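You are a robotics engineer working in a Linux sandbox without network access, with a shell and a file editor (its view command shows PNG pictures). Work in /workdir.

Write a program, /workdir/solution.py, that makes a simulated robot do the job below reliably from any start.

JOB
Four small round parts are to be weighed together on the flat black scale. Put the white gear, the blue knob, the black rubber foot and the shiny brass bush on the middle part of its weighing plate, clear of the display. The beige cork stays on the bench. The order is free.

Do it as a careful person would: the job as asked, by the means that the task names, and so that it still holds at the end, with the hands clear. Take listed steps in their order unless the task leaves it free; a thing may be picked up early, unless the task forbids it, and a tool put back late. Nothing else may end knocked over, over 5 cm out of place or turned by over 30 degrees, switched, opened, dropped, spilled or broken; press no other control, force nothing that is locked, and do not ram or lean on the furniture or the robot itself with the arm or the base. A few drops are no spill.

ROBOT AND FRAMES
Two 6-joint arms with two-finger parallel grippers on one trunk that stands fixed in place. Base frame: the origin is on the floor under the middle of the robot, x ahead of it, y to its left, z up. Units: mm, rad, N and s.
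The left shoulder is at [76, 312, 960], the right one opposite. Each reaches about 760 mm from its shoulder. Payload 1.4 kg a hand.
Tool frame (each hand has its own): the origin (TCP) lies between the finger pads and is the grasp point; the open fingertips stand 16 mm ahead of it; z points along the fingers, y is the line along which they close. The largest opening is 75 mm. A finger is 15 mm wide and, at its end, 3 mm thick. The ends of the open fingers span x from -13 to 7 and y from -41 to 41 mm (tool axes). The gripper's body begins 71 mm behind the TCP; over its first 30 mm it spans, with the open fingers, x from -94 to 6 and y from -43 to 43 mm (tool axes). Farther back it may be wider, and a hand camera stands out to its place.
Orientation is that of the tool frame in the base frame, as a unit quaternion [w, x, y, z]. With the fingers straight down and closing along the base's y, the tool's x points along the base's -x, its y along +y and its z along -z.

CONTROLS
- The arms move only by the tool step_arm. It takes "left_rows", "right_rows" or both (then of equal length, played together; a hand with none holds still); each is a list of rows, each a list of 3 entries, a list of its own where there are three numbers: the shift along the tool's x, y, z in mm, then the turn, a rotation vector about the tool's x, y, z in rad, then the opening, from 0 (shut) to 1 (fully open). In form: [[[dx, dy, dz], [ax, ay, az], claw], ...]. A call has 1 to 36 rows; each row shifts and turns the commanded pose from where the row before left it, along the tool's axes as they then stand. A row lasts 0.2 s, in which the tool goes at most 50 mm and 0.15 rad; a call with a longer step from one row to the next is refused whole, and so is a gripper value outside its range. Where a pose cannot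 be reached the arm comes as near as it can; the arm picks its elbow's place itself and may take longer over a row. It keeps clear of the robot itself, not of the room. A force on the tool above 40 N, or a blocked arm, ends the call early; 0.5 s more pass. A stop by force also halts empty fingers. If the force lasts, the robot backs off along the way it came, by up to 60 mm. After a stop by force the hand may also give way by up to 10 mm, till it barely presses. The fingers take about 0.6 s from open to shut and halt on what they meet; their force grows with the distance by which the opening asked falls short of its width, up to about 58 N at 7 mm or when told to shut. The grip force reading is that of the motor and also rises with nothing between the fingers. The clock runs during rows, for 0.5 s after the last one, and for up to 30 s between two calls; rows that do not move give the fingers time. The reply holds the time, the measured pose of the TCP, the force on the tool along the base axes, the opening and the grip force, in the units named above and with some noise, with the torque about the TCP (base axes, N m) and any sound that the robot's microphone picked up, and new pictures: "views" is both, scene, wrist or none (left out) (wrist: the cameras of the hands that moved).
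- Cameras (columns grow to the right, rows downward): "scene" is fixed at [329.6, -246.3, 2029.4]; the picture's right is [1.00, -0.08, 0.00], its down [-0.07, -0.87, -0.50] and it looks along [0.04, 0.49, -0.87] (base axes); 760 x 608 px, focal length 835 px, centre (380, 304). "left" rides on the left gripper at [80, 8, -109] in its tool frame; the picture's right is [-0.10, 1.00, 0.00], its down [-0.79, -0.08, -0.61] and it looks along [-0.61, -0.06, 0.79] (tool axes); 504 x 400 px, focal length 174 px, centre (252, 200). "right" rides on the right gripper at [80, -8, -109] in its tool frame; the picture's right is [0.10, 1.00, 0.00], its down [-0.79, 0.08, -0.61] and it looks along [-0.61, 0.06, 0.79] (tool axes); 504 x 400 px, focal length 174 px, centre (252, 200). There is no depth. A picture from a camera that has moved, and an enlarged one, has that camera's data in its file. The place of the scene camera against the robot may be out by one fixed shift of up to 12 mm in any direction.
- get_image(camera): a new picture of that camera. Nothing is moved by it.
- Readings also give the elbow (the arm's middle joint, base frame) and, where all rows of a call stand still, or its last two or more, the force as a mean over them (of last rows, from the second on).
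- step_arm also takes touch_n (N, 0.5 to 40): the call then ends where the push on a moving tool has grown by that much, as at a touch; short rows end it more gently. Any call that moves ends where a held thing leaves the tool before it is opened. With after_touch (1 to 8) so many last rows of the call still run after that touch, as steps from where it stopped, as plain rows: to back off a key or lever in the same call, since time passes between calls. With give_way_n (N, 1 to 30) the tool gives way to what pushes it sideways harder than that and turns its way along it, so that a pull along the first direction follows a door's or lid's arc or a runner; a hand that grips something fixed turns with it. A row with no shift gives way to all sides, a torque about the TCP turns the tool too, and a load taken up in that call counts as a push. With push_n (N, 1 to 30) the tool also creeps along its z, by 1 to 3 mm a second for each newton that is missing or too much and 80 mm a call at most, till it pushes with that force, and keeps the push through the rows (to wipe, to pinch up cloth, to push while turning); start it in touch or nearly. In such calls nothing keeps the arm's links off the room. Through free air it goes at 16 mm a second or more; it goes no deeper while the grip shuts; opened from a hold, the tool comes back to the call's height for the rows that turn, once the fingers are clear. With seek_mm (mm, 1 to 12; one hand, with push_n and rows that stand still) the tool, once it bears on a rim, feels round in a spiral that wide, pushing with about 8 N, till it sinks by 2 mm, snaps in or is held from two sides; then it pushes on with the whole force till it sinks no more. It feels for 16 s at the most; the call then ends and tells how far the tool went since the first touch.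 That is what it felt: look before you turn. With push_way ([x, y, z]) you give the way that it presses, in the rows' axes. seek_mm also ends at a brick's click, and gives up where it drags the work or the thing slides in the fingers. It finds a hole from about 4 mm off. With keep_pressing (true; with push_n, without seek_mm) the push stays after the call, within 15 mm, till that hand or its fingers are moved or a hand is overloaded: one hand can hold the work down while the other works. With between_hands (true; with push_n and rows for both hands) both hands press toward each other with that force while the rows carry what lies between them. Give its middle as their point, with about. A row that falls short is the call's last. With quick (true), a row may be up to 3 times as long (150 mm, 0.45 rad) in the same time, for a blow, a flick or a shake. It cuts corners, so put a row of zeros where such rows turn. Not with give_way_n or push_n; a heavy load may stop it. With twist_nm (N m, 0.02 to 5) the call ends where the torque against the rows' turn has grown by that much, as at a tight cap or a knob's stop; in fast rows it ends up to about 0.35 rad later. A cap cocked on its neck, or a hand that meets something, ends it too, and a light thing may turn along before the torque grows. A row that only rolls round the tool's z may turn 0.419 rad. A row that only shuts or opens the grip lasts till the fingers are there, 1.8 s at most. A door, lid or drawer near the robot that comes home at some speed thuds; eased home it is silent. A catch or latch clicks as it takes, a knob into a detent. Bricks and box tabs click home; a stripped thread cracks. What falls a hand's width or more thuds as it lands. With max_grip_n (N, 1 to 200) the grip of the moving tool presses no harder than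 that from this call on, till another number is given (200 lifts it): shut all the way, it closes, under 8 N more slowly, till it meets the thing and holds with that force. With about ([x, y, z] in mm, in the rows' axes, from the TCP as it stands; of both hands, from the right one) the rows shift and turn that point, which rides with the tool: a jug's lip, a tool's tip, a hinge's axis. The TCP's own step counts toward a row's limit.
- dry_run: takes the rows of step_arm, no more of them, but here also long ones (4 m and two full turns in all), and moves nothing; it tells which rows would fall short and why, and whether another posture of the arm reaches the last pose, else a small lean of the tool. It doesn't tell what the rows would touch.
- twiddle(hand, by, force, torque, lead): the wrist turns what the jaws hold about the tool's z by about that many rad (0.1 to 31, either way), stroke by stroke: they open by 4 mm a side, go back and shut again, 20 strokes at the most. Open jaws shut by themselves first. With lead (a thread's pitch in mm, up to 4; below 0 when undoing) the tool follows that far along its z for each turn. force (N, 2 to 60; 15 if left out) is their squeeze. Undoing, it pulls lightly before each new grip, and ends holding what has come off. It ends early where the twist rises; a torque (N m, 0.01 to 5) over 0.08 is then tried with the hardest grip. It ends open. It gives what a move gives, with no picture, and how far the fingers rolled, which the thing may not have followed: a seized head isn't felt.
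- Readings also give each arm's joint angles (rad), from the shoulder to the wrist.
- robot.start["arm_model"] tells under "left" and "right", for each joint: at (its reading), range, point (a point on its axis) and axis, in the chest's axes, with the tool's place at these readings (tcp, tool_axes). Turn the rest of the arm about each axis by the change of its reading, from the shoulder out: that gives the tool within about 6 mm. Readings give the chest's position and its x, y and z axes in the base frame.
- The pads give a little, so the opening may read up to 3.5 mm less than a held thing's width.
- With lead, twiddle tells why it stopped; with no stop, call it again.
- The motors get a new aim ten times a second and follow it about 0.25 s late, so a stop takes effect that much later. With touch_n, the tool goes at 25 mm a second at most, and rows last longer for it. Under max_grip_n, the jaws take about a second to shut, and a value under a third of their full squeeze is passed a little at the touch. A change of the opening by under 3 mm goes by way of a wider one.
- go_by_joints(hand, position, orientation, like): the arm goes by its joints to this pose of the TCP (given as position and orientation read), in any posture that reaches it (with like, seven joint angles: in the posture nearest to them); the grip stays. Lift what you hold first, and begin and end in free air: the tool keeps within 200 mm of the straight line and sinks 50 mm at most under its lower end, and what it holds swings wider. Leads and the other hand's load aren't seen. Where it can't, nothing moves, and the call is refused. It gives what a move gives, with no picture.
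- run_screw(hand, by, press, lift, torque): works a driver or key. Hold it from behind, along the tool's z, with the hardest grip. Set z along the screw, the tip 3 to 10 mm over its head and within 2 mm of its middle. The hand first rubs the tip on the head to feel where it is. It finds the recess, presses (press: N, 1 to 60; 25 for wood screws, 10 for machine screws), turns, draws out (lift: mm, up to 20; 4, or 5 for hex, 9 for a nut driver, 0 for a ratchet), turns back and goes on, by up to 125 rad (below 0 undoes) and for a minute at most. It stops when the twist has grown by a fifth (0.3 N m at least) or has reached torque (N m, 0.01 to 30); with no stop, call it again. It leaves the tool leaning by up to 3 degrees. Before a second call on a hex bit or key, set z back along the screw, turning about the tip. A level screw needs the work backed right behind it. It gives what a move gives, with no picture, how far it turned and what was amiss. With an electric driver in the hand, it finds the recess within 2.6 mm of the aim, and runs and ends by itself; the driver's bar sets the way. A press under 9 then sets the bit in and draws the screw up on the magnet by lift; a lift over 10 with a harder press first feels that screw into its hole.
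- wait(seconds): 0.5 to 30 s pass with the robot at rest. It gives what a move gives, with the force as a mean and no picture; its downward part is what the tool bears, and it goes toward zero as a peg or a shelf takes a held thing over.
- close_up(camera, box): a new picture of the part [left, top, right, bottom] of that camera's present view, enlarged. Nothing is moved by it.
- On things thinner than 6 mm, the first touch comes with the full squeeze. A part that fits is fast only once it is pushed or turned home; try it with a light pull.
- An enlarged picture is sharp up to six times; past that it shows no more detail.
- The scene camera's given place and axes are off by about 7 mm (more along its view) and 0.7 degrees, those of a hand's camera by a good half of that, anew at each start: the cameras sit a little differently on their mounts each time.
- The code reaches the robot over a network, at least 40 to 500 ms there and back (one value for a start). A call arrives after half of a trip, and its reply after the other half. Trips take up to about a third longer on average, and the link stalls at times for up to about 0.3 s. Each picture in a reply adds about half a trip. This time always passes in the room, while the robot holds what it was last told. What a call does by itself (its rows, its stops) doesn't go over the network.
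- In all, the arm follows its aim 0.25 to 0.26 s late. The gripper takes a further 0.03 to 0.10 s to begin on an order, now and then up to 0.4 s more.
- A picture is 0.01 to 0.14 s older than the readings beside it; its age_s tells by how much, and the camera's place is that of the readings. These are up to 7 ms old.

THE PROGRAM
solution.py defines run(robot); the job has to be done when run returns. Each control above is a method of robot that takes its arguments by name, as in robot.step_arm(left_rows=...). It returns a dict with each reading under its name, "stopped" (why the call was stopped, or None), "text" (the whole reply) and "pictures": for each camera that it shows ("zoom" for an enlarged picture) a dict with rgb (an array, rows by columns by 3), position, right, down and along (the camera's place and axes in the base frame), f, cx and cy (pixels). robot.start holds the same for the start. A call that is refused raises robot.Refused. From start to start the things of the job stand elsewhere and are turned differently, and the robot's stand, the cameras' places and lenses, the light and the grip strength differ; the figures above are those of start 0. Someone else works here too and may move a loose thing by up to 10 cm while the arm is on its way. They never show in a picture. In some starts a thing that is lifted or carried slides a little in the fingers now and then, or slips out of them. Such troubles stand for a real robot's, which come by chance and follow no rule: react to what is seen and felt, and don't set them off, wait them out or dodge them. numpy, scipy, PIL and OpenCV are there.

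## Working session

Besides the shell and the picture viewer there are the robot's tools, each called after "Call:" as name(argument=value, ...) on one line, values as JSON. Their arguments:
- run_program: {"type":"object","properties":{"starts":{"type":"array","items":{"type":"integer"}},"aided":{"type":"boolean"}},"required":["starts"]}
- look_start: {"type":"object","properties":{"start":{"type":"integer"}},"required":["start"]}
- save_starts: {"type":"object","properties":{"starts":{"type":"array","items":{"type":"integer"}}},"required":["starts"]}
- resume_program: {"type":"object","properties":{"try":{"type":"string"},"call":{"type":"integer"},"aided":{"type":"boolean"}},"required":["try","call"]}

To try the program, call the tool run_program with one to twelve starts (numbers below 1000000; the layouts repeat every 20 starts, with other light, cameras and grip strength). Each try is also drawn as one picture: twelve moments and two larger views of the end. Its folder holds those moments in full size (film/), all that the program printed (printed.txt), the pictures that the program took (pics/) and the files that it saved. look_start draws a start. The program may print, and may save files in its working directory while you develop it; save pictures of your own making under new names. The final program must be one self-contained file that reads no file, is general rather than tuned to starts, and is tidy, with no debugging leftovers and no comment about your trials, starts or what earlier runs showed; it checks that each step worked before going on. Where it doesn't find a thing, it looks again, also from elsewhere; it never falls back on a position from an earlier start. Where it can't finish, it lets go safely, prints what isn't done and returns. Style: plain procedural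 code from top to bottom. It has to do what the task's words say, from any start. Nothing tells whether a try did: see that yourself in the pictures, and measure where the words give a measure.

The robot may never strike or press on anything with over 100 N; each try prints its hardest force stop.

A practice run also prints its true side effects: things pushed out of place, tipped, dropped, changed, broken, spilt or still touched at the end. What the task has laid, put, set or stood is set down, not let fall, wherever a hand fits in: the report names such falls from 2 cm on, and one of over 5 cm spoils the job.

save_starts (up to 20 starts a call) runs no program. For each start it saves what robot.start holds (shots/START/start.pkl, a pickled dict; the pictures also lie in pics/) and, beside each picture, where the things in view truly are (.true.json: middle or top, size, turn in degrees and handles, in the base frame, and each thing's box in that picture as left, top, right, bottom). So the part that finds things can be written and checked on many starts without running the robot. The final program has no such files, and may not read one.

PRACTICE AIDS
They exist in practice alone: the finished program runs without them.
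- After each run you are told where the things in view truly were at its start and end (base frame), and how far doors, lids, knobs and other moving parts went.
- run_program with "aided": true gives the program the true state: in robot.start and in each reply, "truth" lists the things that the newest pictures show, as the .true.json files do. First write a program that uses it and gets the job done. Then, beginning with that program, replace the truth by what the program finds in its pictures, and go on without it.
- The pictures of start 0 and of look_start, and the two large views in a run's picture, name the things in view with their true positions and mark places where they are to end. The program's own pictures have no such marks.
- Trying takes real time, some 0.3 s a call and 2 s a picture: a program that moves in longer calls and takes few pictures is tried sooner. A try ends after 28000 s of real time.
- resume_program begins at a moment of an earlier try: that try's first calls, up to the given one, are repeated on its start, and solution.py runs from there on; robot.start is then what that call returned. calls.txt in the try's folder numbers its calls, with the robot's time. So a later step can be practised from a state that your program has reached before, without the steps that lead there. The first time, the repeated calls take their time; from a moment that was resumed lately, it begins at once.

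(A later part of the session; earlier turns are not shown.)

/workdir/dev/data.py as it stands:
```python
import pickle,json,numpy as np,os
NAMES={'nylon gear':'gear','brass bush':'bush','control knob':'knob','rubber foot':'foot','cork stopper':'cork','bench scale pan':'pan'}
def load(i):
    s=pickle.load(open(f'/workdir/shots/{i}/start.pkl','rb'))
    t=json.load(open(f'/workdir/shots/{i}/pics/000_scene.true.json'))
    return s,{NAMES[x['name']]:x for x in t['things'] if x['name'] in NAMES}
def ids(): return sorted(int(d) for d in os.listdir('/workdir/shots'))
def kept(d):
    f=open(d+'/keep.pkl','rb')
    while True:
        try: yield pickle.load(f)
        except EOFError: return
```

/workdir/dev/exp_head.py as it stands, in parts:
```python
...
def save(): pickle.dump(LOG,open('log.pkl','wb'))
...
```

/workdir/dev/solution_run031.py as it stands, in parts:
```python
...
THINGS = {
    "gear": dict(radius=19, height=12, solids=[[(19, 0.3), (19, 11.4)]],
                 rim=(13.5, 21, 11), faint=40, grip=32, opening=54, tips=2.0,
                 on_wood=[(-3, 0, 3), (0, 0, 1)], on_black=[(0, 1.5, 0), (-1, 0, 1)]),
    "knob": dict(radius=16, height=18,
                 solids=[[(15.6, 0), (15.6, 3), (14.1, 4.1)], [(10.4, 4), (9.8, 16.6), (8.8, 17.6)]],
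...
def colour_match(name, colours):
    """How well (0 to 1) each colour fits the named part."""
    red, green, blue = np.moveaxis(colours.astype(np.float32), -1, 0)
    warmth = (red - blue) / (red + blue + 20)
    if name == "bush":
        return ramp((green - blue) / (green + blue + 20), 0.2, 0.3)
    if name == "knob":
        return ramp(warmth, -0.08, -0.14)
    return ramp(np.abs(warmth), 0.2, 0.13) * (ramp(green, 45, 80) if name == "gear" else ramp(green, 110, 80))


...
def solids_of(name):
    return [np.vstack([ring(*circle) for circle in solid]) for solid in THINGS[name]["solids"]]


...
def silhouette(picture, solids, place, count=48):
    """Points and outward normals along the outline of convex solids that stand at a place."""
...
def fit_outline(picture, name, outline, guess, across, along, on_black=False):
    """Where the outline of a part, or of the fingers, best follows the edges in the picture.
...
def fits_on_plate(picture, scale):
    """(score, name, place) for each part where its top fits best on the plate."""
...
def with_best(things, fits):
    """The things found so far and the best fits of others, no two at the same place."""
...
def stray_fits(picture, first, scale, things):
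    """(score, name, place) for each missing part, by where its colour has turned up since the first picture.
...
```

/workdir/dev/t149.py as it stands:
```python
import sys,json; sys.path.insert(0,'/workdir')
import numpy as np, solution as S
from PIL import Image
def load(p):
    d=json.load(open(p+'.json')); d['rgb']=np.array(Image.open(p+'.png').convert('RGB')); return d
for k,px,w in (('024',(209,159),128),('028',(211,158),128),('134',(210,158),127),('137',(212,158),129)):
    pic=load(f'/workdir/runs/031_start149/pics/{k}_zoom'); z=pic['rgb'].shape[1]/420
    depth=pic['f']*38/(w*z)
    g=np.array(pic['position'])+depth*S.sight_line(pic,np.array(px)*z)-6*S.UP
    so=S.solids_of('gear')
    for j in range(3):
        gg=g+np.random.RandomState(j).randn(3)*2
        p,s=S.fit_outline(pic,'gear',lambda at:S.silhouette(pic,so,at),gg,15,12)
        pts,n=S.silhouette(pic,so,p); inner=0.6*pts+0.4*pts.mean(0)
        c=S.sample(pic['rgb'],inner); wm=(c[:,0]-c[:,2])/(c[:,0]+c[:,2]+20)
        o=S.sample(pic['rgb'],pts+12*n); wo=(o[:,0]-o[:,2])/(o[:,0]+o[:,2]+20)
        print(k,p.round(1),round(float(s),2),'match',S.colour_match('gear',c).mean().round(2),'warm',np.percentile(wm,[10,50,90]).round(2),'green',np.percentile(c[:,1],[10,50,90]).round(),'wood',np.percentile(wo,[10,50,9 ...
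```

```bash
cd /workdir && sed -i 's/ramp(green, 45, 80) if name == "gear"/ramp(green, 38, 60) if name == "gear"/' solution.py dev/p2_fit.py && diff dev/solution_run031.py solution.py; python dev/t149.py | cut -c1-50 | sed -n '1p;4p;7p;10p'
cat > dev/tstray2.py <<'E'
import sys,glob,os; sys.path.insert(0,'/workdir/dev'); sys.path.insert(0,'/workdir'); os.chdir('/tmp')
import numpy as np, solution as S, solution_run031 as O
from data import kept
from multiprocessing import Pool
def one(d):
    L=list(kept(d)); K={k[1]:k for k in L}; sc=K['plate'][2]
    T=S.with_best({},S.fits_on_plate(K['plate'][0],sc))
    out=[]
    for M in (O,S):
        for n in S.PARTS: M.THINGS['x'+n]=M.THINGS[n]
        out.append([(n,round(float(x),2)) for x,n,p in M.stray_fits(K['scene'][0],L[0][0],sc,{'x'+n:p for n,p in T.items()})])
    ch=[]
    for k in L:
        if k[1]=='look' and k[2]=='gear':
            so=S.solids_of('gear')
            p,s=S.fit_outline(k[0],'gear',lambda at:S.silhouette(k[0],so,at),k[3],k[4],k[5])
            ch.append((np.linalg.norm(p-k[6]),s-k[7]))
    ch=np.array(ch)
    return d[-3:],len(T),out,ch[:,0].max().round(1),ch[:,1].min().round(2)
if __name__=='__main__':
    for r in Pool(2).map(one,sorted(glob.glob('/workdir/runs/029_*'))): print(*r)
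E
timeout 550 python dev/tstray2.py
```

```text
300c300
<     return ramp(np.abs(warmth), 0.2, 0.13) * (ramp(green, 45, 80) if name == "gear" else ramp(green, 110, 80))
---
>     return ramp(np.abs(warmth), 0.2, 0.13) * (ramp(green, 38, 60) if name == "gear" else ramp(green, 110, 80))
024 [512.1 205.9 910.8] 0.9 match 0.7 warm [0.09 0
028 [513.3 205.2 910.3] 0.92 match 0.62 warm [0.09
134 [512.  205.5 910.5] 0.9 match 0.67 warm [0.09 
137 [513.1 205.4 910.3] 0.92 match 0.66 warm [0.09
120 4 [[], []] 0.0 0.0
121 4 [[], []] 0.0 0.0
122 4 [[], []] 0.0 0.0
123 4 [[], []] 0.0 0.0
124 4 [[], []] 0.0 0.0
125 4 [[], []] 0.0 0.0
126 4 [[], []] 0.0 0.0
127 4 [[], []] 0.0 0.0
128 4 [[], []] 0.0 0.0
129 4 [[('foot', 0.52)], [('foot', 0.52)]] 0.0 0.0
```

Call:
run_program(starts=[150,151,152,153,154,155,156,157,158,159])

```text
start 150: the program ran to its end; ended at 284 s after 152 calls; force stops 0; side effects: none; picture: runs/032_start150/film.png
truly, at the start (base frame, mm): nylon gear middle [382.0, 384.0, 926.0], turned -129.0 degrees; bench scale pan top [578.0, 209.0, 938.0], turned -90.0 degrees; brass bush middle [379.0, 136.0, 929.0], turned -111.0 degrees; control knob middle [624.0, 362.0, 929.0], turned -40.0 degrees; rubber foot middle [348.0, 300.0, 927.0], turned 15.0 degrees; bench scale tare button middle [474.0, 154.0, 939.0], slid to -0.0 (shut 0.0, open 2.0); bench scale middle [560.0, 209.0, 929.0], turned -90.0 degrees; printer start button middle [310.0, 646.0, 967.0], slid to -0.0 (shut 0.0, open 3.0); printer door middle [186.0, 643.0, 1170.0], turned to 0.0 degrees (shut 0.0, open 115.0); cork stopper middle [600.0, 29.0, 931.0], turned -90.0 degrees
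truly, at the end (base frame, mm): nylon gear middle [554.0, 236.0, 944.0], turned -176.0 degrees; bench scale pan top [578.0, 209.0, 938.0], turned -90.0 degrees; brass bush middle [621.0, 241.0, 947.0], turned -111.0 degrees; control knob middle [608.0, 191.0, 947.0], turned -58.0 degrees; rubber foot middle [546.0, 181.0, 945.0], turned 0.0 degrees; bench scale tare button middle [474.0, 154.0, 939.0], slid to -0.0 (shut 0.0, open 2.0); bench scale middle [560.0, 209.0, 929.0], turned -90.0 degrees; printer start button middle [310.0, 646.0, 967.0], slid to -0.0 (shut 0.0, open 3.0); printer door middle [186.0, 643.0, 1170.0], turned to 0.0 degrees (shut 0.0, open 115.0)
truly, parts that move: bench scale tare button slides from 0 (shut) to 2 (open) mm: -0 at the start, -0 to -0 on the way, -0 at the end; printer start button slides from 0 (shut) to 3 (open) mm: -0 at the start, -0 to -0 on the way, -0 at the end; printer door turns from 0 (shut) to 115 (open) degrees: 0 at the start, 0 to 0 on the way, 0 at the end
The gear is 26 mm within the middle of the plate.
The knob is 26 mm within the middle of the plate.
The foot is 22 mm within the middle of the plate.
The bush is 20 mm within the middle of the plate.

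start 151: the program ran to its end; ended at 374 s after 188 calls; force stops 0; side effects: none; picture: runs/032_start151/film.png
truly, at the start (base frame, mm): nylon gear middle [424.0, 186.0, 926.0], turned -132.0 degrees; bench scale pan top [578.0, -23.0, 938.0], turned -90.0 degrees; brass bush middle [449.0, -165.0, 929.0], turned 73.0 degrees; control knob middle [677.0, 144.0, 929.0], turned -12.0 degrees; rubber foot middle [369.0, 106.0, 927.0], turned -132.0 degrees; bench scale middle [560.0, -23.0, 929.0], turned -90.0 degrees; bench scale tare button middle [474.0, -78.0, 939.0], slid to -0.0 (shut 0.0, open 2.0)
truly, at the end (base frame, mm): nylon gear middle [608.0, -3.0, 944.0], turned -159.0 degrees; bench scale pan top [578.0, -23.0, 938.0], turned -90.0 degrees; brass bush middle [611.0, -58.0, 947.0], turned 72.0 degrees; control knob middle [545.0, 15.0, 947.0], turned -30.0 degrees; rubber foot middle [552.0, -47.0, 945.0], turned -158.0 degrees; bench scale tare button middle [474.0, -78.0, 939.0], slid to -0.0 (shut 0.0, open 2.0); cork stopper middle [600.0, -203.0, 931.0], turned -90.0 degrees; bench scale middle [560.0, -23.0, 929.0], turned -90.0 degrees
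truly, parts that move: bench scale tare button slides from 0 (shut) to 2 (open) mm: -0 at the start, -0 to -0 on the way, -0 at the end
The gear is 22 mm within the middle of the plate.
The knob is 15 mm within the middle of the plate.
The foot is 29 mm within the middle of the plate.
The bush is 25 mm within the middle of the plate.

start 152: the program ran to its end; ended at 357 s after 181 calls; force stops 0; side effects: none; picture: runs/032_start152/film.png
truly, at the start (base frame, mm): nylon gear middle [409.0, 452.0, 926.0], turned 33.0 degrees; bench scale pan top [578.0, 190.0, 938.0], turned -90.0 degrees; brass bush middle [340.0, 129.0, 929.0], turned 125.0 degrees; control knob middle [689.0, 494.0, 929.0], turned 17.0 degrees; rubber foot middle [519.0, 331.0, 927.0], turned 49.0 degrees; printer door middle [186.0, 843.0, 1170.0], turned to 0.0 degrees (shut 0.0, open 115.0); printer start button middle [310.0, 846.0, 967.0], slid to -0.0 (shut 0.0, open 3.0)
truly, at the end (base frame, mm): nylon gear middle [562.0, 218.0, 944.0], turned -25.0 degrees; bench scale pan top [578.0, 190.0, 938.0], turned -90.0 degrees; brass bush middle [553.0, 150.0, 947.0], turned 141.0 degrees; control knob middle [610.0, 158.0, 947.0], turned -2.0 degrees; rubber foot middle [617.0, 219.0, 945.0], turned 51.0 degrees; bench scale tare button middle [474.0, 135.0, 939.0], slid to -0.0 (shut 0.0, open 2.0); bench scale middle [560.0, 190.0, 929.0], turned -90.0 degrees
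truly, parts that move: printer door turns from 0 (shut) to 115 (open) degrees: 0 at the start, 0 to 0 on the way, 0 at the end; printer start button slides from 0 (shut) to 3 (open) mm: -0 at the start, -0 to -0 on the way, -0 at the end; bench scale tare button slides from 0 (shut) to 2 (open) mm: -0 at the start, -0 to -0 on the way, -0 at the end
The gear is 23 mm within the middle of the plate.
The knob is 20 mm within the middle of the plate.
The foot is 15 mm within the middle of the plate.
The bush is 21 mm within the middle of the plate.

start 153: the program ran to its end; ended at 387 s after 189 calls; force stops 0; side effects: none; picture: runs/032_start153/film.png
truly, at the start (base frame, mm): nylon gear middle [292.0, 643.0, 926.0], turned -37.0 degrees; bench scale pan top [511.0, 589.0, 938.0], turned -45.0 degrees; brass bush middle [432.0, 339.0, 929.0], turned -53.0 degrees; control knob middle [426.0, 881.0, 929.0], turned 91.0 degrees; rubber foot middle [296.0, 535.0, 927.0], turned -149.0 degrees; printer start button middle [-96.0, 817.0, 967.0], slid to -0.0 (shut 0.0, open 3.0); printer heater dial middle [-276.0, 630.0, 956.0], turned to 0.0 degrees (shut 0.0, open 90.0); bench scale tare button middle [477.0, 477.0, 939.0], slid to -0.0 (shut 0.0, open 2.0); bench scale middle [499.0, 576.0, 929.0], turned -45.0 degrees; printer door middle [-182.0, 728.0, 1170.0], turned to 0.0 degrees (shut 0.0, open 115.0)
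truly, at the end (base frame, mm): nylon gear middle [554.0, 596.0, 944.0], turned -41.0 degrees; bench scale pan top [511.0, 589.0, 938.0], turned -45.0 degrees; brass bush middle [509.0, 547.0, 947.0], turned -29.0 degrees; control knob middle [477.0, 594.0, 947.0], turned 68.0 degrees; rubber foot middle [510.0, 637.0, 945.0], turned -156.0 degrees; bench scale tare button middle [477.0, 477.0, 939.0], slid to -0.0 (shut 0.0, open 2.0); bench scale middle [499.0, 576.0, 929.0], turned -45.0 degrees
truly, parts that move: printer start button slides from 0 (shut) to 3 (open) mm: -0 at the start, -0 to -0 on the way, -0 at the end; printer heater dial turns from 0 (shut) to 90 (open) degrees: 0 at the start, 0 to 0 on the way, 0 at the end; bench scale tare button slides from 0 (shut) to 2 (open) mm: -0 at the start, -0 to -0 on the way, -0 at the end; printer door turns from 0 (shut) to 115 (open) degrees: 0 at the start, 0 to 0 on the way, 0 at the end
The gear is 18 mm within the middle of the plate.
The knob is 28 mm within the middle of the plate.
The foot is 22 mm within the middle of the plate.
The bush is 29 mm within the middle of the plate.

start 154: the program ran to its end; ended at 424 s after 216 calls; force stops 0; side effects: none; picture: runs/032_start154/film.png
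truly, at the start (base frame, mm): nylon gear middle [558.0, 303.0, 926.0], turned 36.0 degrees; bench scale pan top [678.0, -10.0, 938.0], turned -90.0 degrees; brass bush middle [518.0, -100.0, 929.0], turned 148.0 degrees; control knob middle [820.0, 299.0, 929.0], turned 3.0 degrees; rubber foot middle [446.0, -19.0, 927.0], turned 123.0 degrees; bench scale tare button middle [574.0, -65.0, 939.0], slid to -0.0 (shut 0.0, open 2.0); cork stopper middle [700.0, -190.0, 931.0], turned -90.0 degrees
truly, at the end (base frame, mm): nylon gear middle [678.0, 19.0, 944.0], turned 11.0 degrees; bench scale pan top [678.0, -10.0, 938.0], turned -90.0 degrees; brass bush middle [640.0, -52.0, 947.0], turned 149.0 degrees; control knob middle [636.0, 32.0, 947.0], turned -19.0 degrees; rubber foot middle [673.0, -40.0, 945.0], turned 124.0 degrees; bench scale tare button middle [574.0, -65.0, 939.0], slid to -0.0 (shut 0.0, open 2.0)
truly, parts that move: bench scale tare button slides from 0 (shut) to 2 (open) mm: -0 at the start, -0 to -0 on the way, -0 at the end
The gear is 22 mm within the middle of the plate.
The knob is 11 mm within the middle of the plate.
The foot is 24 mm within the middle of the plate.
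The bush is 18 mm within the middle of the plate.

start 155: the program ran to its end; ended at 331 s after 161 calls; force stops 0; side effects: none; picture: runs/032_start155/film.png
truly, at the start (base frame, mm): nylon gear middle [446.0, 337.0, 926.0], turned -120.0 degrees; bench scale pan top [578.0, -19.0, 938.0], turned -90.0 degrees; brass bush middle [341.0, -153.0, 929.0], turned -6.0 degrees; control knob middle [684.0, 288.0, 929.0], turned -43.0 degrees; rubber foot middle [540.0, 140.0, 927.0], turned 165.0 degrees; printer start button middle [310.0, 646.0, 967.0], slid to -0.0 (shut 0.0, open 3.0); printer door middle [186.0, 643.0, 1170.0], turned to 0.0 degrees (shut 0.0, open 115.0); printer heater dial middle [50.0, 641.0, 956.0], turned to 0.0 degrees (shut 0.0, open 90.0); filament printer middle [219.0, 840.0, 1171.0], turned 0.0 degrees; build plate middle [180.0, 851.0, 1018.0], slid to -0.0 (shut 0.0, open 200.0)
truly, at the end (base frame, mm): nylon gear middle [609.0, 9.0, 944.0], turned -178.0 degrees; bench scale pan top [578.0, -19.0, 938.0], turned -90.0 degrees; brass bush middle [609.0, -51.0, 947.0], turned -11.0 degrees; control knob middle [556.0, -47.0, 947.0], turned -80.0 degrees; rubber foot middle [545.0, 13.0, 945.0], turned 153.0 degrees; bench scale tare button middle [474.0, -74.0, 939.0], slid to -0.0 (shut 0.0, open 2.0); printer start button middle [310.0, 646.0, 967.0], slid to -0.0 (shut 0.0, open 3.0); printer door middle [186.0, 643.0, 1170.0], turned to 0.0 degrees (shut 0.0, open 115.0); cork stopper middle [600.0, -199.0, 931.0], turned -90.0 degrees; printer heater dial middle [50.0, 641.0, 956.0], turned to 0.0 degrees (shut 0.0, open 90.0); bench scale middle [560.0, -19.0, 929.0], turned -90.0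 degrees
truly, parts that move: printer start button slides from 0 (shut) to 3 (open) mm: -0 at the start, -0 to -0 on the way, -0 at the end; printer door turns from 0 (shut) to 115 (open) degrees: 0 at the start, 0 to 0 on the way, 0 at the end; printer heater dial turns from 0 (shut) to 90 (open) degrees: 0 at the start, 0 to 0 on the way, 0 at the end; build plate slides from 0 (shut) to 200 (open) mm: -0 at the start, -0 to -0 on the way, -0 at the end; bench scale tare button slides from 0 (shut) to 2 (open) mm: -0 at the start, -0 to -0 on the way, -0 at the end
The gear is 20 mm within the middle of the plate.
The knob is 25 mm within the middle of the plate.
The foot is 21 mm within the middle of the plate.
The bush is 29 mm within the middle of the plate.

start 156: the program ran to its end; ended at 338 s after 177 calls; force stops 0; side effects: none; picture: runs/032_start156/film.png
truly, at the start (base frame, mm): nylon gear middle [620.0, 431.0, 926.0], turned -3.0 degrees; bench scale pan top [613.0, 130.0, 938.0], turned -90.0 degrees; brass bush middle [440.0, 39.0, 929.0], turned 69.0 degrees; control knob middle [782.0, 322.0, 929.0], turned 96.0 degrees; rubber foot middle [366.0, 338.0, 927.0], turned -57.0 degrees; bench scale tare button middle [509.0, 75.0, 939.0], slid to -0.0 (shut 0.0, open 2.0); bench scale middle [595.0, 130.0, 929.0], turned -90.0 degrees; printer start button middle [310.0, 646.0, 967.0], slid to -0.0 (shut 0.0, open 3.0); printer door middle [186.0, 643.0, 1170.0], turned to 0.0 degrees (shut 0.0, open 115.0); printer heater dial middle [50.0, 641.0, 956.0], turned to 0.0 degrees (shut 0.0, open 90.0)
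truly, at the end (base frame, mm): nylon gear middle [590.0, 157.0, 944.0], turned -45.0 degrees; bench scale pan top [613.0, 130.0, 938.0], turned -90.0 degrees; brass bush middle [645.0, 154.0, 947.0], turned 88.0 degrees; control knob middle [649.0, 103.0, 947.0], turned 77.0 degrees; rubber foot middle [585.0, 101.0, 945.0], turned -85.0 degrees; printer start button middle [310.0, 646.0, 967.0], slid to -0.0 (shut 0.0, open 3.0); bench scale tare button middle [509.0, 75.0, 939.0], slid to -0.0 (shut 0.0, open 2.0); printer door middle [186.0, 643.0, 1170.0], turned to 0.0 degrees (shut 0.0, open 115.0); printer heater dial middle [50.0, 641.0, 956.0], turned to 0.0 degrees (shut 0.0, open 90.0); bench scale middle [595.0, 130.0, 929.0], turned -90.0 degrees
truly, parts that move: bench scale tare button slides from 0 (shut) to 2 (open) mm: -0 at the start, -0 to -0 on the way, -0 at the end; printer start button slides from 0 (shut) to 3 (open) mm: -0 at the start, -0 to -0 on the way, -0 at the end; printer door turns from 0 (shut) to 115 (open) degrees: 0 at the start, 0 to 0 on the way, 0 at the end; printer heater dial turns from 0 (shut) to 90 (open) degrees: 0 at the start, 0 to 0 on the way, 0 at the end
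The gear is 24 mm within the middle of the plate.
The knob is 23 mm within the middle of the plate.
The foot is 24 mm within the middle of the plate.
The bush is 32 mm within the middle of the plate.

start 157: the program ran to its end; ended at 339 s after 181 calls; force stops 0; side effects: none; picture: runs/032_start157/film.png
truly, at the start (base frame, mm): nylon gear middle [494.0, 390.0, 926.0], turned -77.0 degrees; bench scale pan top [678.0, 163.0, 938.0], turned -90.0 degrees; brass bush middle [467.0, 21.0, 929.0], turned -126.0 degrees; control knob middle [706.0, 318.0, 929.0], turned 130.0 degrees; rubber foot middle [604.0, 312.0, 927.0], turned 28.0 degrees; printer door middle [286.0, 743.0, 1170.0], turned to 0.0 degrees (shut 0.0, open 115.0); printer start button middle [410.0, 746.0, 967.0], slid to -0.0 (shut 0.0, open 3.0); build plate middle [280.0, 951.0, 1018.0], slid to -0.0 (shut 0.0, open 200.0); filament printer middle [319.0, 940.0, 1171.0], turned 0.0 degrees
truly, at the end (base frame, mm): nylon gear middle [677.0, 145.0, 944.0], turned -88.0 degrees; bench scale pan top [678.0, 163.0, 938.0], turned -90.0 degrees; brass bush middle [644.0, 117.0, 947.0], turned -92.0 degrees; control knob middle [644.0, 200.0, 947.0], turned 119.0 degrees; rubber foot middle [692.0, 201.0, 945.0], turned 19.0 degrees; bench scale tare button middle [574.0, 108.0, 939.0], slid to -0.0 (shut 0.0, open 2.0); bench scale middle [660.0, 163.0, 929.0], turned -90.0 degrees
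truly, parts that move: printer door turns from 0 (shut) to 115 (open) degrees: 0 at the start, 0 to 0 on the way, 0 at the end; printer start button slides from 0 (shut) to 3 (open) mm: -0 at the start, -0 to -0 on the way, -0 at the end; build plate slides from 0 (shut) to 200 (open) mm: -0 at the start, -0 to -0 on the way, -0 at the end; bench scale tare button slides from 0 (shut) to 2 (open) mm: -0 at the start, -0 to -0 on the way, -0 at the end
The gear is 32 mm within the middle of the plate.
The knob is 16 mm within the middle of the plate.
The foot is 17 mm within the middle of the plate.
The bush is 15 mm within the middle of the plate.

start 158: the program ran to its end; ended at 320 s after 152 calls; force stops 0; side effects: none; picture: runs/032_start158/film.png
truly, at the start (base frame, mm): nylon gear middle [385.0, 274.0, 926.0], turned 159.0 degrees; bench scale pan top [578.0, 153.0, 938.0], turned -90.0 degrees; brass bush middle [396.0, 155.0, 929.0], turned 147.0 degrees; control knob middle [629.0, 468.0, 929.0], turned -1.0 degrees; rubber foot middle [394.0, 329.0, 927.0], turned 35.0 degrees; bench scale tare button middle [474.0, 98.0, 939.0], slid to -0.0 (shut 0.0, open 2.0); bench scale middle [560.0, 153.0, 929.0], turned -90.0 degrees; cork stopper middle [600.0, -27.0, 931.0], turned -90.0 degrees
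truly, at the end (base frame, mm): nylon gear middle [554.0, 178.0, 944.0], turned 136.0 degrees; bench scale pan top [578.0, 153.0, 938.0], turned -90.0 degrees; brass bush middle [614.0, 184.0, 947.0], turned 145.0 degrees; control knob middle [613.0, 137.0, 947.0], turned -35.0 degrees; rubber foot middle [549.0, 125.0, 945.0], turned -35.0 degrees; bench scale tare button middle [474.0, 98.0, 939.0], slid to -0.0 (shut 0.0, open 2.0); bench scale middle [560.0, 153.0, 929.0], turned -90.0 degrees
truly, parts that move: bench scale tare button slides from 0 (shut) to 2 (open) mm: -0 at the start, -0 to -0 on the way, -0 at the end
The gear is 25 mm within the middle of the plate.
The knob is 18 mm within the middle of the plate.
The foot is 25 mm within the middle of the plate.
The bush is 25 mm within the middle of the plate.

start 159: the program ran to its end; ended at 391 s after 204 calls; force stops 0; side effects: none; picture: runs/032_start159/film.png
truly, at the start (base frame, mm): nylon gear middle [528.0, 281.0, 926.0], turned 104.0 degrees; bench scale pan top [578.0, -53.0, 938.0], turned -90.0 degrees; brass bush middle [369.0, -94.0, 929.0], turned -27.0 degrees; control knob middle [742.0, 234.0, 929.0], turned -37.0 degrees; rubber foot middle [394.0, 181.0, 927.0], turned 66.0 degrees; printer start button middle [310.0, 646.0, 967.0], slid to -0.0 (shut 0.0, open 3.0); bench scale tare button middle [474.0, -108.0, 939.0], slid to -0.0 (shut 0.0, open 2.0); bench scale middle [560.0, -53.0, 929.0], turned -90.0 degrees; cork stopper middle [600.0, -233.0, 931.0], turned -90.0 degrees
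truly, at the end (base frame, mm): nylon gear middle [610.0, -16.0, 944.0], turned 61.0 degrees; bench scale pan top [578.0, -53.0, 938.0], turned -90.0 degrees; brass bush middle [547.0, -84.0, 947.0], turned -37.0 degrees; control knob middle [552.0, -23.0, 947.0], turned -66.0 degrees; rubber foot middle [606.0, -78.0, 945.0], turned 31.0 degrees; bench scale tare button middle [474.0, -108.0, 939.0], slid to -0.0 (shut 0.0, open 2.0); printer start button middle [310.0, 646.0, 967.0], slid to -0.0 (shut 0.0, open 3.0); cork stopper middle [600.0, -233.0, 931.0], turned -90.0 degrees; bench scale middle [560.0, -53.0, 929.0], turned -90.0 degrees
truly, parts that move: printer start button slides from 0 (shut) to 3 (open) mm: -0 at the start, -0 to -0 on the way, -0 at the end; bench scale tare button slides from 0 (shut) to 2 (open) mm: -0 at the start, -0 to -0 on the way, -0 at the end
The gear is 15 mm within the middle of the plate.
The knob is 24 mm within the middle of the plate.
The foot is 26 mm within the middle of the plate.
The bush is 29 mm within the middle of the plate.
```

Call:
run_program(starts=[160,161,162,163,164,165,166,167,168,169])

```text
start 160: the program ran to its end; ended at 331 s after 183 calls; force stops 0; side effects: none; picture: runs/033_start160/film.png
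truly, at the start (base frame, mm): nylon gear middle [510.0, 442.0, 926.0], turned 119.0 degrees; bench scale pan top [578.0, 277.0, 938.0], turned -90.0 degrees; brass bush middle [343.0, 137.0, 929.0], turned 43.0 degrees; control knob middle [667.0, 499.0, 929.0], turned -158.0 degrees; rubber foot middle [372.0, 228.0, 927.0], turned 135.0 degrees; printer heater dial middle [50.0, 741.0, 956.0], turned to 0.0 degrees (shut 0.0, open 90.0); printer door middle [186.0, 743.0, 1170.0], turned to 0.0 degrees (shut 0.0, open 115.0); printer start button middle [310.0, 746.0, 967.0], slid to -0.0 (shut 0.0, open 3.0); build plate middle [180.0, 951.0, 1018.0], slid to -0.0 (shut 0.0, open 200.0); filament printer middle [219.0, 940.0, 1171.0], turned 0.0 degrees; bench scale tare button middle [474.0, 222.0, 939.0], slid to -0.0 (shut 0.0, open 2.0)
truly, at the end (base frame, mm): nylon gear middle [553.0, 255.0, 944.0], turned 93.0 degrees; bench scale pan top [578.0, 277.0, 938.0], turned -90.0 degrees; brass bush middle [617.0, 247.0, 947.0], turned 83.0 degrees; control knob middle [549.0, 308.0, 947.0], turned -170.0 degrees; rubber foot middle [613.0, 300.0, 945.0], turned 148.0 degrees; bench scale tare button middle [474.0, 222.0, 939.0], slid to -0.0 (shut 0.0, open 2.0); bench scale middle [560.0, 277.0, 929.0], turned -90.0 degrees; cork stopper middle [600.0, 97.0, 931.0], turned -90.0 degrees
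truly, parts that move: printer heater dial turns from 0 (shut) to 90 (open) degrees: 0 at the start, 0 to 0 on the way, 0 at the end; printer door turns from 0 (shut) to 115 (open) degrees: 0 at the start, 0 to 0 on the way, 0 at the end; printer start button slides from 0 (shut) to 3 (open) mm: -0 at the start, -0 to -0 on the way, -0 at the end; build plate slides from 0 (shut) to 200 (open) mm: -0 at the start, -0 to -0 on the way, -0 at the end; bench scale tare button slides from 0 (shut) to 2 (open) mm: -0 at the start, -0 to -0 on the way, -0 at the end
The gear is 24 mm within the middle of the plate.
The knob is 23 mm within the middle of the plate.
The foot is 20 mm within the middle of the plate.
The bush is 23 mm within the middle of the plate.

start 161: the program ran to its end; ended at 306 s after 161 calls; force stops 0; side effects: none; picture: runs/033_start161/film.png
truly, at the start (base frame, mm): nylon gear middle [395.0, 205.0, 926.0], turned -90.0 degrees; bench scale pan top [578.0, -18.0, 938.0], turned -90.0 degrees; brass bush middle [429.0, -183.0, 929.0], turned 174.0 degrees; control knob middle [613.0, 119.0, 929.0], turned -153.0 degrees; rubber foot middle [492.0, 149.0, 927.0], turned 23.0 degrees; bench scale middle [560.0, -18.0, 929.0], turned -90.0 degrees; bench scale tare button middle [474.0, -73.0, 939.0], slid to -0.0 (shut 0.0, open 2.0)
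truly, at the end (base frame, mm): nylon gear middle [614.0, 10.0, 944.0], turned -103.0 degrees; bench scale pan top [578.0, -18.0, 938.0], turned -90.0 degrees; brass bush middle [612.0, -42.0, 947.0], turned -179.0 degrees; control knob middle [552.0, -52.0, 947.0], turned -156.0 degrees; rubber foot middle [548.0, 11.0, 945.0], turned 12.0 degrees; bench scale tare button middle [474.0, -73.0, 939.0], slid to -0.0 (shut 0.0, open 2.0); cork stopper middle [600.0, -198.0, 931.0], turned -90.0 degrees; bench scale middle [560.0, -18.0, 929.0], turned -90.0 degrees
truly, parts that move: bench scale tare button slides from 0 (shut) to 2 (open) mm: -0 at the start, -0 to -0 on the way, -0 at the end
The gear is 14 mm within the middle of the plate.
The knob is 20 mm within the middle of the plate.
The foot is 24 mm within the middle of the plate.
The bush is 28 mm within the middle of the plate.

start 162: the program ran to its end; ended at 591 s after 269 calls; force stops 0; side effects: none; picture: runs/033_start162/film.png
truly, at the start (base frame, mm): nylon gear middle [492.0, 127.0, 926.0], turned -8.0 degrees; bench scale pan top [578.0, -7.0, 938.0], turned -90.0 degrees; brass bush middle [343.0, -165.0, 929.0], turned 135.0 degrees; control knob middle [768.0, 194.0, 929.0], turned 73.0 degrees; rubber foot middle [384.0, 138.0, 927.0], turned 16.0 degrees; bench scale tare button middle [474.0, -62.0, 939.0], slid to -0.0 (shut 0.0, open 2.0); bench scale middle [560.0, -7.0, 929.0], turned -90.0 degrees
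truly, at the end (base frame, mm): nylon gear middle [608.0, 23.0, 944.0], turned -12.0 degrees; bench scale pan top [578.0, -7.0, 938.0], turned -90.0 degrees; brass bush middle [605.0, -38.0, 947.0], turned 133.0 degrees; control knob middle [557.0, -38.0, 947.0], turned 46.0 degrees; rubber foot middle [544.0, 27.0, 945.0], turned 14.0 degrees; bench scale tare button middle [474.0, -62.0, 939.0], slid to -0.0 (shut 0.0, open 2.0); printer door middle [186.0, 643.0, 1170.0], turned to 0.0 degrees (shut 0.0, open 115.0); cork stopper middle [600.0, -187.0, 931.0], turned -90.0 degrees; bench scale middle [560.0, -7.0, 929.0], turned -90.0 degrees
truly, parts that move: bench scale tare button slides from 0 (shut) to 2 (open) mm: -0 at the start, -0 to -0 on the way, -0 at the end; front case latch turns from 0 (shut) to 80 (open) degrees: 0 at the start, 0 to 0 on the way, 0 at the end; printer door turns from 0 (shut) to 115 (open) degrees: 0 at the start, 0 to 0 on the way, 0 at the end; printer start button slides from 0 (shut) to 3 (open) mm: -0 at the start, -0 to -0 on the way, -0 at the end
The gear is 21 mm within the middle of the plate.
The knob is 24 mm within the middle of the plate.
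The foot is 20 mm within the middle of the plate.
Not done: the bush wasn't found.

start 163: the program ran to its end; ended at 322 s after 159 calls; force stops 0; side effects: none; picture: runs/033_start163/film.png
truly, at the start (base frame, mm): nylon gear middle [577.0, 406.0, 926.0], turned 113.0 degrees; bench scale pan top [578.0, 175.0, 938.0], turned -90.0 degrees; brass bush middle [422.0, 175.0, 929.0], turned -39.0 degrees; control knob middle [660.0, 336.0, 929.0], turned -96.0 degrees; rubber foot middle [415.0, 282.0, 927.0], turned 98.0 degrees; bench scale tare button middle [474.0, 120.0, 939.0], slid to -0.0 (shut 0.0, open 2.0); bench scale middle [560.0, 175.0, 929.0], turned -90.0 degrees; printer start button middle [310.0, 646.0, 967.0], slid to -0.0 (shut 0.0, open 3.0); printer door middle [186.0, 643.0, 1170.0], turned to 0.0 degrees (shut 0.0, open 115.0); printer heater dial middle [50.0, 641.0, 956.0], turned to 0.0 degrees (shut 0.0, open 90.0); cork stopper middle [600.0, -5.0, 931.0], turned -90.0 degrees
truly, at the end (base frame, mm): nylon gear middle [551.0, 205.0, 944.0], turned 71.0 degrees; bench scale pan top [578.0, 175.0, 938.0], turned -90.0 degrees; brass bush middle [615.0, 206.0, 947.0], turned -61.0 degrees; control knob middle [609.0, 152.0, 947.0], turned -115.0 degrees; rubber foot middle [552.0, 147.0, 945.0], turned 86.0 degrees; bench scale tare button middle [474.0, 120.0, 939.0], slid to -0.0 (shut 0.0, open 2.0); bench scale middle [560.0, 175.0, 929.0], turned -90.0 degrees; printer start button middle [310.0, 646.0, 967.0], slid to -0.0 (shut 0.0, open 3.0); printer door middle [186.0, 643.0, 1170.0], turned to 0.0 degrees (shut 0.0, open 115.0); printer heater dial middle [50.0, 641.0, 956.0],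 turned to 0.0 degrees (shut 0.0, open 90.0)
truly, parts that move: bench scale tare button slides from 0 (shut) to 2 (open) mm: -0 at the start, -0 to -0 on the way, -0 at the end; printer start button slides from 0 (shut) to 3 (open) mm: -0 at the start, -0 to -0 on the way, -0 at the end; printer door turns from 0 (shut) to 115 (open) degrees: 0 at the start, 0 to 0 on the way, 0 at the end; printer heater dial turns from 0 (shut) to 90 (open) degrees: 0 at the start, 0 to 0 on the way, 0 at the end
The gear is 23 mm within the middle of the plate.
The knob is 24 mm within the middle of the plate.
The foot is 24 mm within the middle of the plate.
The bush is 24 mm within the middle of the plate.

start 164: the program ran to its end; ended at 308 s after 148 calls; force stops 0; side effects: none; picture: runs/033_start164/film.png
truly, at the start (base frame, mm): nylon gear middle [402.0, 457.0, 926.0], turned 1.0 degrees; bench scale pan top [609.0, 230.0, 938.0], turned -90.0 degrees; brass bush middle [375.0, 102.0, 929.0], turned 145.0 degrees; control knob middle [634.0, 387.0, 929.0], turned -78.0 degrees; rubber foot middle [568.0, 369.0, 927.0], turned -93.0 degrees; printer door middle [186.0, 743.0, 1170.0], turned to 0.0 degrees (shut 0.0, open 115.0); printer start button middle [310.0, 746.0, 967.0], slid to -0.0 (shut 0.0, open 3.0); build plate middle [180.0, 951.0, 1018.0], slid to -0.0 (shut 0.0, open 200.0); filament printer middle [219.0, 940.0, 1171.0], turned 0.0 degrees
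truly, at the end (base frame, mm): nylon gear middle [585.0, 256.0, 944.0], turned -59.0 degrees; bench scale pan top [609.0, 230.0, 938.0], turned -90.0 degrees; brass bush middle [647.0, 260.0, 947.0], turned 160.0 degrees; control knob middle [641.0, 208.0, 947.0], turned -97.0 degrees; rubber foot middle [579.0, 199.0, 945.0], turned -97.0 degrees; bench scale tare button middle [505.0, 175.0, 939.0], slid to -0.0 (shut 0.0, open 2.0); bench scale middle [591.0, 230.0, 929.0], turned -90.0 degrees
truly, parts that move: printer door turns from 0 (shut) to 115 (open) degrees: 0 at the start, 0 to 0 on the way, 0 at the end; printer start button slides from 0 (shut) to 3 (open) mm: -0 at the start, -0 to -0 on the way, -0 at the end; build plate slides from 0 (shut) to 200 (open) mm: -0 at the start, -0 to -0 on the way, -0 at the end; bench scale tare button slides from 0 (shut) to 2 (open) mm: -0 at the start, -0 to -0 on the way, -0 at the end; printer heater dial turns from 0 (shut) to 90 (open) degrees: 0 at the start, 0 to 0 on the way, 0 at the end
The gear is 27 mm within the middle of the plate.
The knob is 22 mm within the middle of the plate.
The foot is 23 mm within the middle of the plate.
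The bush is 24 mm within the middle of the plate.

start 165: the program ran to its end; ended at 334 s after 181 calls; force stops 0; side effects: none; picture: runs/033_start165/film.png
truly, at the start (base frame, mm): nylon gear middle [561.0, 431.0, 926.0], turned -30.0 degrees; bench scale pan top [578.0, 284.0, 938.0], turned -90.0 degrees; brass bush middle [366.0, 122.0, 929.0], turned 153.0 degrees; control knob middle [713.0, 432.0, 929.0], turned -63.0 degrees; rubber foot middle [511.0, 423.0, 927.0], turned 91.0 degrees; printer heater dial middle [50.0, 741.0, 956.0], turned to 0.0 degrees (shut 0.0, open 90.0); printer door middle [186.0, 743.0, 1170.0], turned to 0.0 degrees (shut 0.0, open 115.0); printer start button middle [310.0, 746.0, 967.0], slid to -0.0 (shut 0.0, open 3.0); build plate middle [180.0, 951.0, 1018.0], slid to -0.0 (shut 0.0, open 200.0); filament printer middle [219.0, 940.0, 1171.0], turned 0.0 degrees
truly, at the end (base frame, mm): nylon gear middle [556.0, 255.0, 944.0], turned -36.0 degrees; bench scale pan top [578.0, 284.0, 938.0], turned -90.0 degrees; brass bush middle [550.0, 316.0, 947.0], turned -174.0 degrees; control knob middle [615.0, 315.0, 947.0], turned -42.0 degrees; rubber foot middle [613.0, 253.0, 945.0], turned 86.0 degrees; bench scale tare button middle [474.0, 229.0, 939.0], slid to -0.0 (shut 0.0, open 2.0); bench scale middle [560.0, 284.0, 929.0], turned -90.0 degrees; cork stopper middle [600.0, 104.0, 931.0], turned -90.0 degrees
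truly, parts that move: printer heater dial turns from 0 (shut) to 90 (open) degrees: 0 at the start, 0 to 0 on the way, 0 at the end; printer door turns from 0 (shut) to 115 (open) degrees: 0 at the start, 0 to 0 on the way, 0 at the end; printer start button slides from 0 (shut) to 3 (open) mm: -0 at the start, -0 to -0 on the way, -0 at the end; build plate slides from 0 (shut) to 200 (open) mm: -0 at the start, -0 to -0 on the way, -0 at the end; bench scale tare button slides from 0 (shut) to 2 (open) mm: -0 at the start, -0 to -0 on the way, -0 at the end
The gear is 21 mm within the middle of the plate.
The knob is 18 mm within the middle of the plate.
The foot is 21 mm within the middle of the plate.
The bush is 30 mm within the middle of the plate.

start 166: the program ran to its end; ended at 345 s after 173 calls; force stops 0; side effects: none; picture: runs/033_start166/film.png
truly, at the start (base frame, mm): nylon gear middle [526.0, 377.0, 926.0], turned -169.0 degrees; bench scale pan top [530.0, 130.0, 938.0], turned -90.0 degrees; brass bush middle [348.0, 139.0, 929.0], turned -6.0 degrees; control knob middle [590.0, 333.0, 929.0], turned -129.0 degrees; rubber foot middle [396.0, 284.0, 927.0], turned 95.0 degrees; printer heater dial middle [50.0, 641.0, 956.0], turned to 0.0 degrees (shut 0.0, open 90.0); printer door middle [186.0, 643.0, 1170.0], turned to 0.0 degrees (shut 0.0, open 115.0); build plate middle [180.0, 851.0, 1018.0], slid to -0.0 (shut 0.0, open 200.0); filament printer middle [219.0, 840.0, 1171.0], turned 0.0 degrees; filament spool middle [407.0, 870.0, 1184.0], turned 0.0 degrees
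truly, at the end (base frame, mm): nylon gear middle [510.0, 155.0, 944.0], turned 133.0 degrees; bench scale pan top [530.0, 130.0, 938.0], turned -90.0 degrees; brass bush middle [566.0, 161.0, 947.0], turned -6.0 degrees; control knob middle [565.0, 105.0, 947.0], turned -139.0 degrees; rubber foot middle [499.0, 101.0, 945.0], turned 71.0 degrees; bench scale tare button middle [426.0, 75.0, 939.0], slid to -0.0 (shut 0.0, open 2.0); bench scale middle [512.0, 130.0, 929.0], turned -90.0 degrees; printer door middle [186.0, 643.0, 1170.0], turned to 0.0 degrees (shut 0.0, open 115.0); printer heater dial middle [50.0, 641.0, 956.0], turned to 0.0 degrees (shut 0.0, open 90.0); cork stopper middle [552.0, -50.0, 931.0], turned -90.0 degrees
truly, parts that move: printer heater dial turns from 0 (shut) to 90 (open) degrees: 0 at the start, 0 to 0 on the way, 0 at the end; printer door turns from 0 (shut) to 115 (open) degrees: 0 at the start, 0 to 0 on the way, 0 at the end; build plate slides from 0 (shut) to 200 (open) mm: -0 at the start, -0 to -0 on the way, -0 at the end; bench scale tare button slides from 0 (shut) to 2 (open) mm: -0 at the start, -0 to -0 on the way, -0 at the end
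The gear is 26 mm within the middle of the plate.
The knob is 20 mm within the middle of the plate.
The foot is 23 mm within the middle of the plate.
The bush is 25 mm within the middle of the plate.

start 167: the program ran to its end; ended at 286 s after 154 calls; force stops 0; side effects: none; picture: runs/033_start167/film.png
truly, at the start (base frame, mm): nylon gear middle [410.0, 244.0, 926.0], turned -121.0 degrees; bench scale pan top [578.0, 8.0, 938.0], turned -90.0 degrees; brass bush middle [376.0, 110.0, 929.0], turned -72.0 degrees; control knob middle [650.0, 272.0, 929.0], turned -59.0 degrees; rubber foot middle [452.0, 139.0, 927.0], turned -1.0 degrees; bench scale tare button middle [474.0, -47.0, 939.0], slid to -0.0 (shut 0.0, open 2.0); bench scale middle [560.0, 8.0, 929.0], turned -90.0 degrees
truly, at the end (base frame, mm): nylon gear middle [557.0, 31.0, 944.0], turned -140.0 degrees; bench scale pan top [578.0, 8.0, 938.0], turned -90.0 degrees; brass bush middle [546.0, -31.0, 947.0], turned -60.0 degrees; control knob middle [592.0, -20.0, 947.0], turned -87.0 degrees; rubber foot middle [613.0, 38.0, 945.0], turned -20.0 degrees; bench scale tare button middle [474.0, -47.0, 939.0], slid to -0.0 (shut 0.0, open 2.0); cork stopper middle [600.0, -172.0, 931.0], turned -90.0 degrees; bench scale middle [560.0, 8.0, 929.0], turned -90.0 degrees
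truly, parts that move: bench scale tare button slides from 0 (shut) to 2 (open) mm: -0 at the start, -0 to -0 on the way, -0 at the end
The gear is 29 mm within the middle of the plate.
The knob is 27 mm within the middle of the plate.
The foot is 20 mm within the middle of the plate.
The bush is 22 mm within the middle of the plate.

start 168: the program ran to its end; ended at 550 s after 244 calls; force stops 0; side effects: none; picture: runs/033_start168/film.png
truly, at the start (base frame, mm): nylon gear middle [526.0, 256.0, 926.0], turned -103.0 degrees; bench scale pan top [578.0, -50.0, 938.0], turned -90.0 degrees; brass bush middle [513.0, -162.0, 929.0], turned -81.0 degrees; control knob middle [636.0, 269.0, 929.0], turned 178.0 degrees; rubber foot middle [519.0, 126.0, 927.0], turned -26.0 degrees; bench scale tare button middle [474.0, -105.0, 939.0], slid to -0.0 (shut 0.0, open 2.0); cork stopper middle [600.0, -230.0, 931.0], turned -90.0 degrees; bench scale middle [560.0, -50.0, 929.0], turned -90.0 degrees
truly, at the end (base frame, mm): nylon gear middle [559.0, -79.0, 944.0], turned -118.0 degrees; bench scale pan top [578.0, -50.0, 938.0], turned -90.0 degrees; brass bush middle [552.0, -78.0, 959.0], turned -132.0 degrees; control knob middle [600.0, -23.0, 947.0], turned 165.0 degrees; rubber foot middle [549.0, -20.0, 945.0], turned -38.0 degrees; bench scale tare button middle [474.0, -105.0, 939.0], slid to -0.0 (shut 0.0, open 2.0); printer door middle [186.0, 643.0, 1170.0], turned to 0.0 degrees (shut 0.0, open 115.0); cork stopper middle [600.0, -230.0, 931.0], turned -90.0 degrees; bench scale middle [560.0, -50.0, 929.0], turned -90.0 degrees
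truly, parts that move: bench scale tare button slides from 0 (shut) to 2 (open) mm: -0 at the start, -0 to -0 on the way, -0 at the end; printer door turns from 0 (shut) to 115 (open) degrees: 0 at the start, 0 to 0 on the way, 0 at the end; printer start button slides from 0 (shut) to 3 (open) mm: -0 at the start, -0 to -0 on the way, -0 at the end; front case latch turns from 0 (shut) to 80 (open) degrees: 0 at the start, 0 to 0 on the way, 0 at the end
Not done: the gear wasn't found.
The knob is 25 mm within the middle of the plate.
The foot is 23 mm within the middle of the plate.
The bush is 31 mm within the middle of the plate.

start 169: the program ran to its end; ended at 342 s after 181 calls; force stops 0; side effects: none; picture: runs/033_start169/film.png
truly, at the start (base frame, mm): nylon gear middle [513.0, 208.0, 926.0], turned -80.0 degrees; bench scale pan top [578.0, -15.0, 938.0], turned -90.0 degrees; brass bush middle [451.0, -156.0, 929.0], turned -7.0 degrees; control knob middle [725.0, 229.0, 929.0], turned 100.0 degrees; rubber foot middle [412.0, 24.0, 927.0], turned 109.0 degrees; printer start button middle [310.0, 646.0, 967.0], slid to -0.0 (shut 0.0, open 3.0); printer door middle [186.0, 643.0, 1170.0], turned to 0.0 degrees (shut 0.0, open 115.0); bench scale tare button middle [474.0, -70.0, 939.0], slid to -0.0 (shut 0.0, open 2.0); bench scale middle [560.0, -15.0, 929.0], turned -90.0 degrees
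truly, at the end (base frame, mm): nylon gear middle [606.0, 9.0, 944.0], turned -97.0 degrees; bench scale pan top [578.0, -15.0, 938.0], turned -90.0 degrees; brass bush middle [609.0, -49.0, 947.0], turned -12.0 degrees; control knob middle [551.0, 16.0, 947.0], turned 76.0 degrees; rubber foot middle [553.0, -43.0, 945.0], turned 124.0 degrees; bench scale tare button middle [474.0, -70.0, 939.0], slid to -0.0 (shut 0.0, open 2.0); printer start button middle [310.0, 646.0, 967.0], slid to -0.0 (shut 0.0, open 3.0); printer door middle [186.0, 643.0, 1170.0], turned to 0.0 degrees (shut 0.0, open 115.0); cork stopper middle [600.0, -195.0, 931.0], turned -90.0 degrees; bench scale middle [560.0, -15.0, 929.0], turned -90.0 degrees
truly, parts that move: printer start button slides from 0 (shut) to 3 (open) mm: -0 at the start, -0 to -0 on the way, -0 at the end; printer door turns from 0 (shut) to 115 (open) degrees: 0 at the start, 0 to 0 on the way, 0 at the end; bench scale tare button slides from 0 (shut) to 2 (open) mm: -0 at the start, -0 to -0 on the way, -0 at the end
The gear is 24 mm within the middle of the plate.
The knob is 23 mm within the middle of the plate.
The foot is 26 mm within the middle of the plate.
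The bush is 27 mm within the middle of the plate.
```

```bash
cd /workdir && cat > dev/plates.py <<'E'
import sys,json,glob,os; sys.path.insert(0,'/workdir')
import numpy as np
from PIL import Image
def load(p):
    d=json.load(open(p+'.json')); d['rgb']=np.array(Image.open(p+'.png').convert('RGB')); return d
def pairs(d):
    fs=sorted(f[:-4] for f in glob.glob(d+'/pics/*.png'))
    out=[]
    for a,b in zip(fs,fs[1:]):
        if a.endswith('scene') and b.endswith('zoom'):
            if json.load(open(a+'.json'))['position']==json.load(open(b+'.json'))['position']: out.append((a,b))
    return out
E
python - <<'E'
import sys; sys.path.insert(0,'dev')
from plates import *
from PIL import ImageDraw
W=Image.new('RGB',(1400,748))
for r,d in enumerate(('runs/033_start168','runs/033_start162')):
    P=pairs(d); print([b[-8:-5] for a,b in P])
    for c,i in enumerate((len(P)//3,2*len(P)//3,len(P)-1)):
        im=Image.open(P[i][1]+'.png').convert('RGB').resize((466,374)); ImageDraw.Draw(im).text((4,4),P[i][1][-24:],fill=(0,0,255)); W.paste(im,(c*466,r*374))
W.save('dev/vpl.png')
E
```

```text
['006', '015', '062', '104', '109', '114', '172', '176', '180', '203', '207', '211', '256', '260', '264']
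['006', '015', '056', '065', '105', '110', '115', '171', '175', '179', '227', '231', '235', '285', '289', '293']
```

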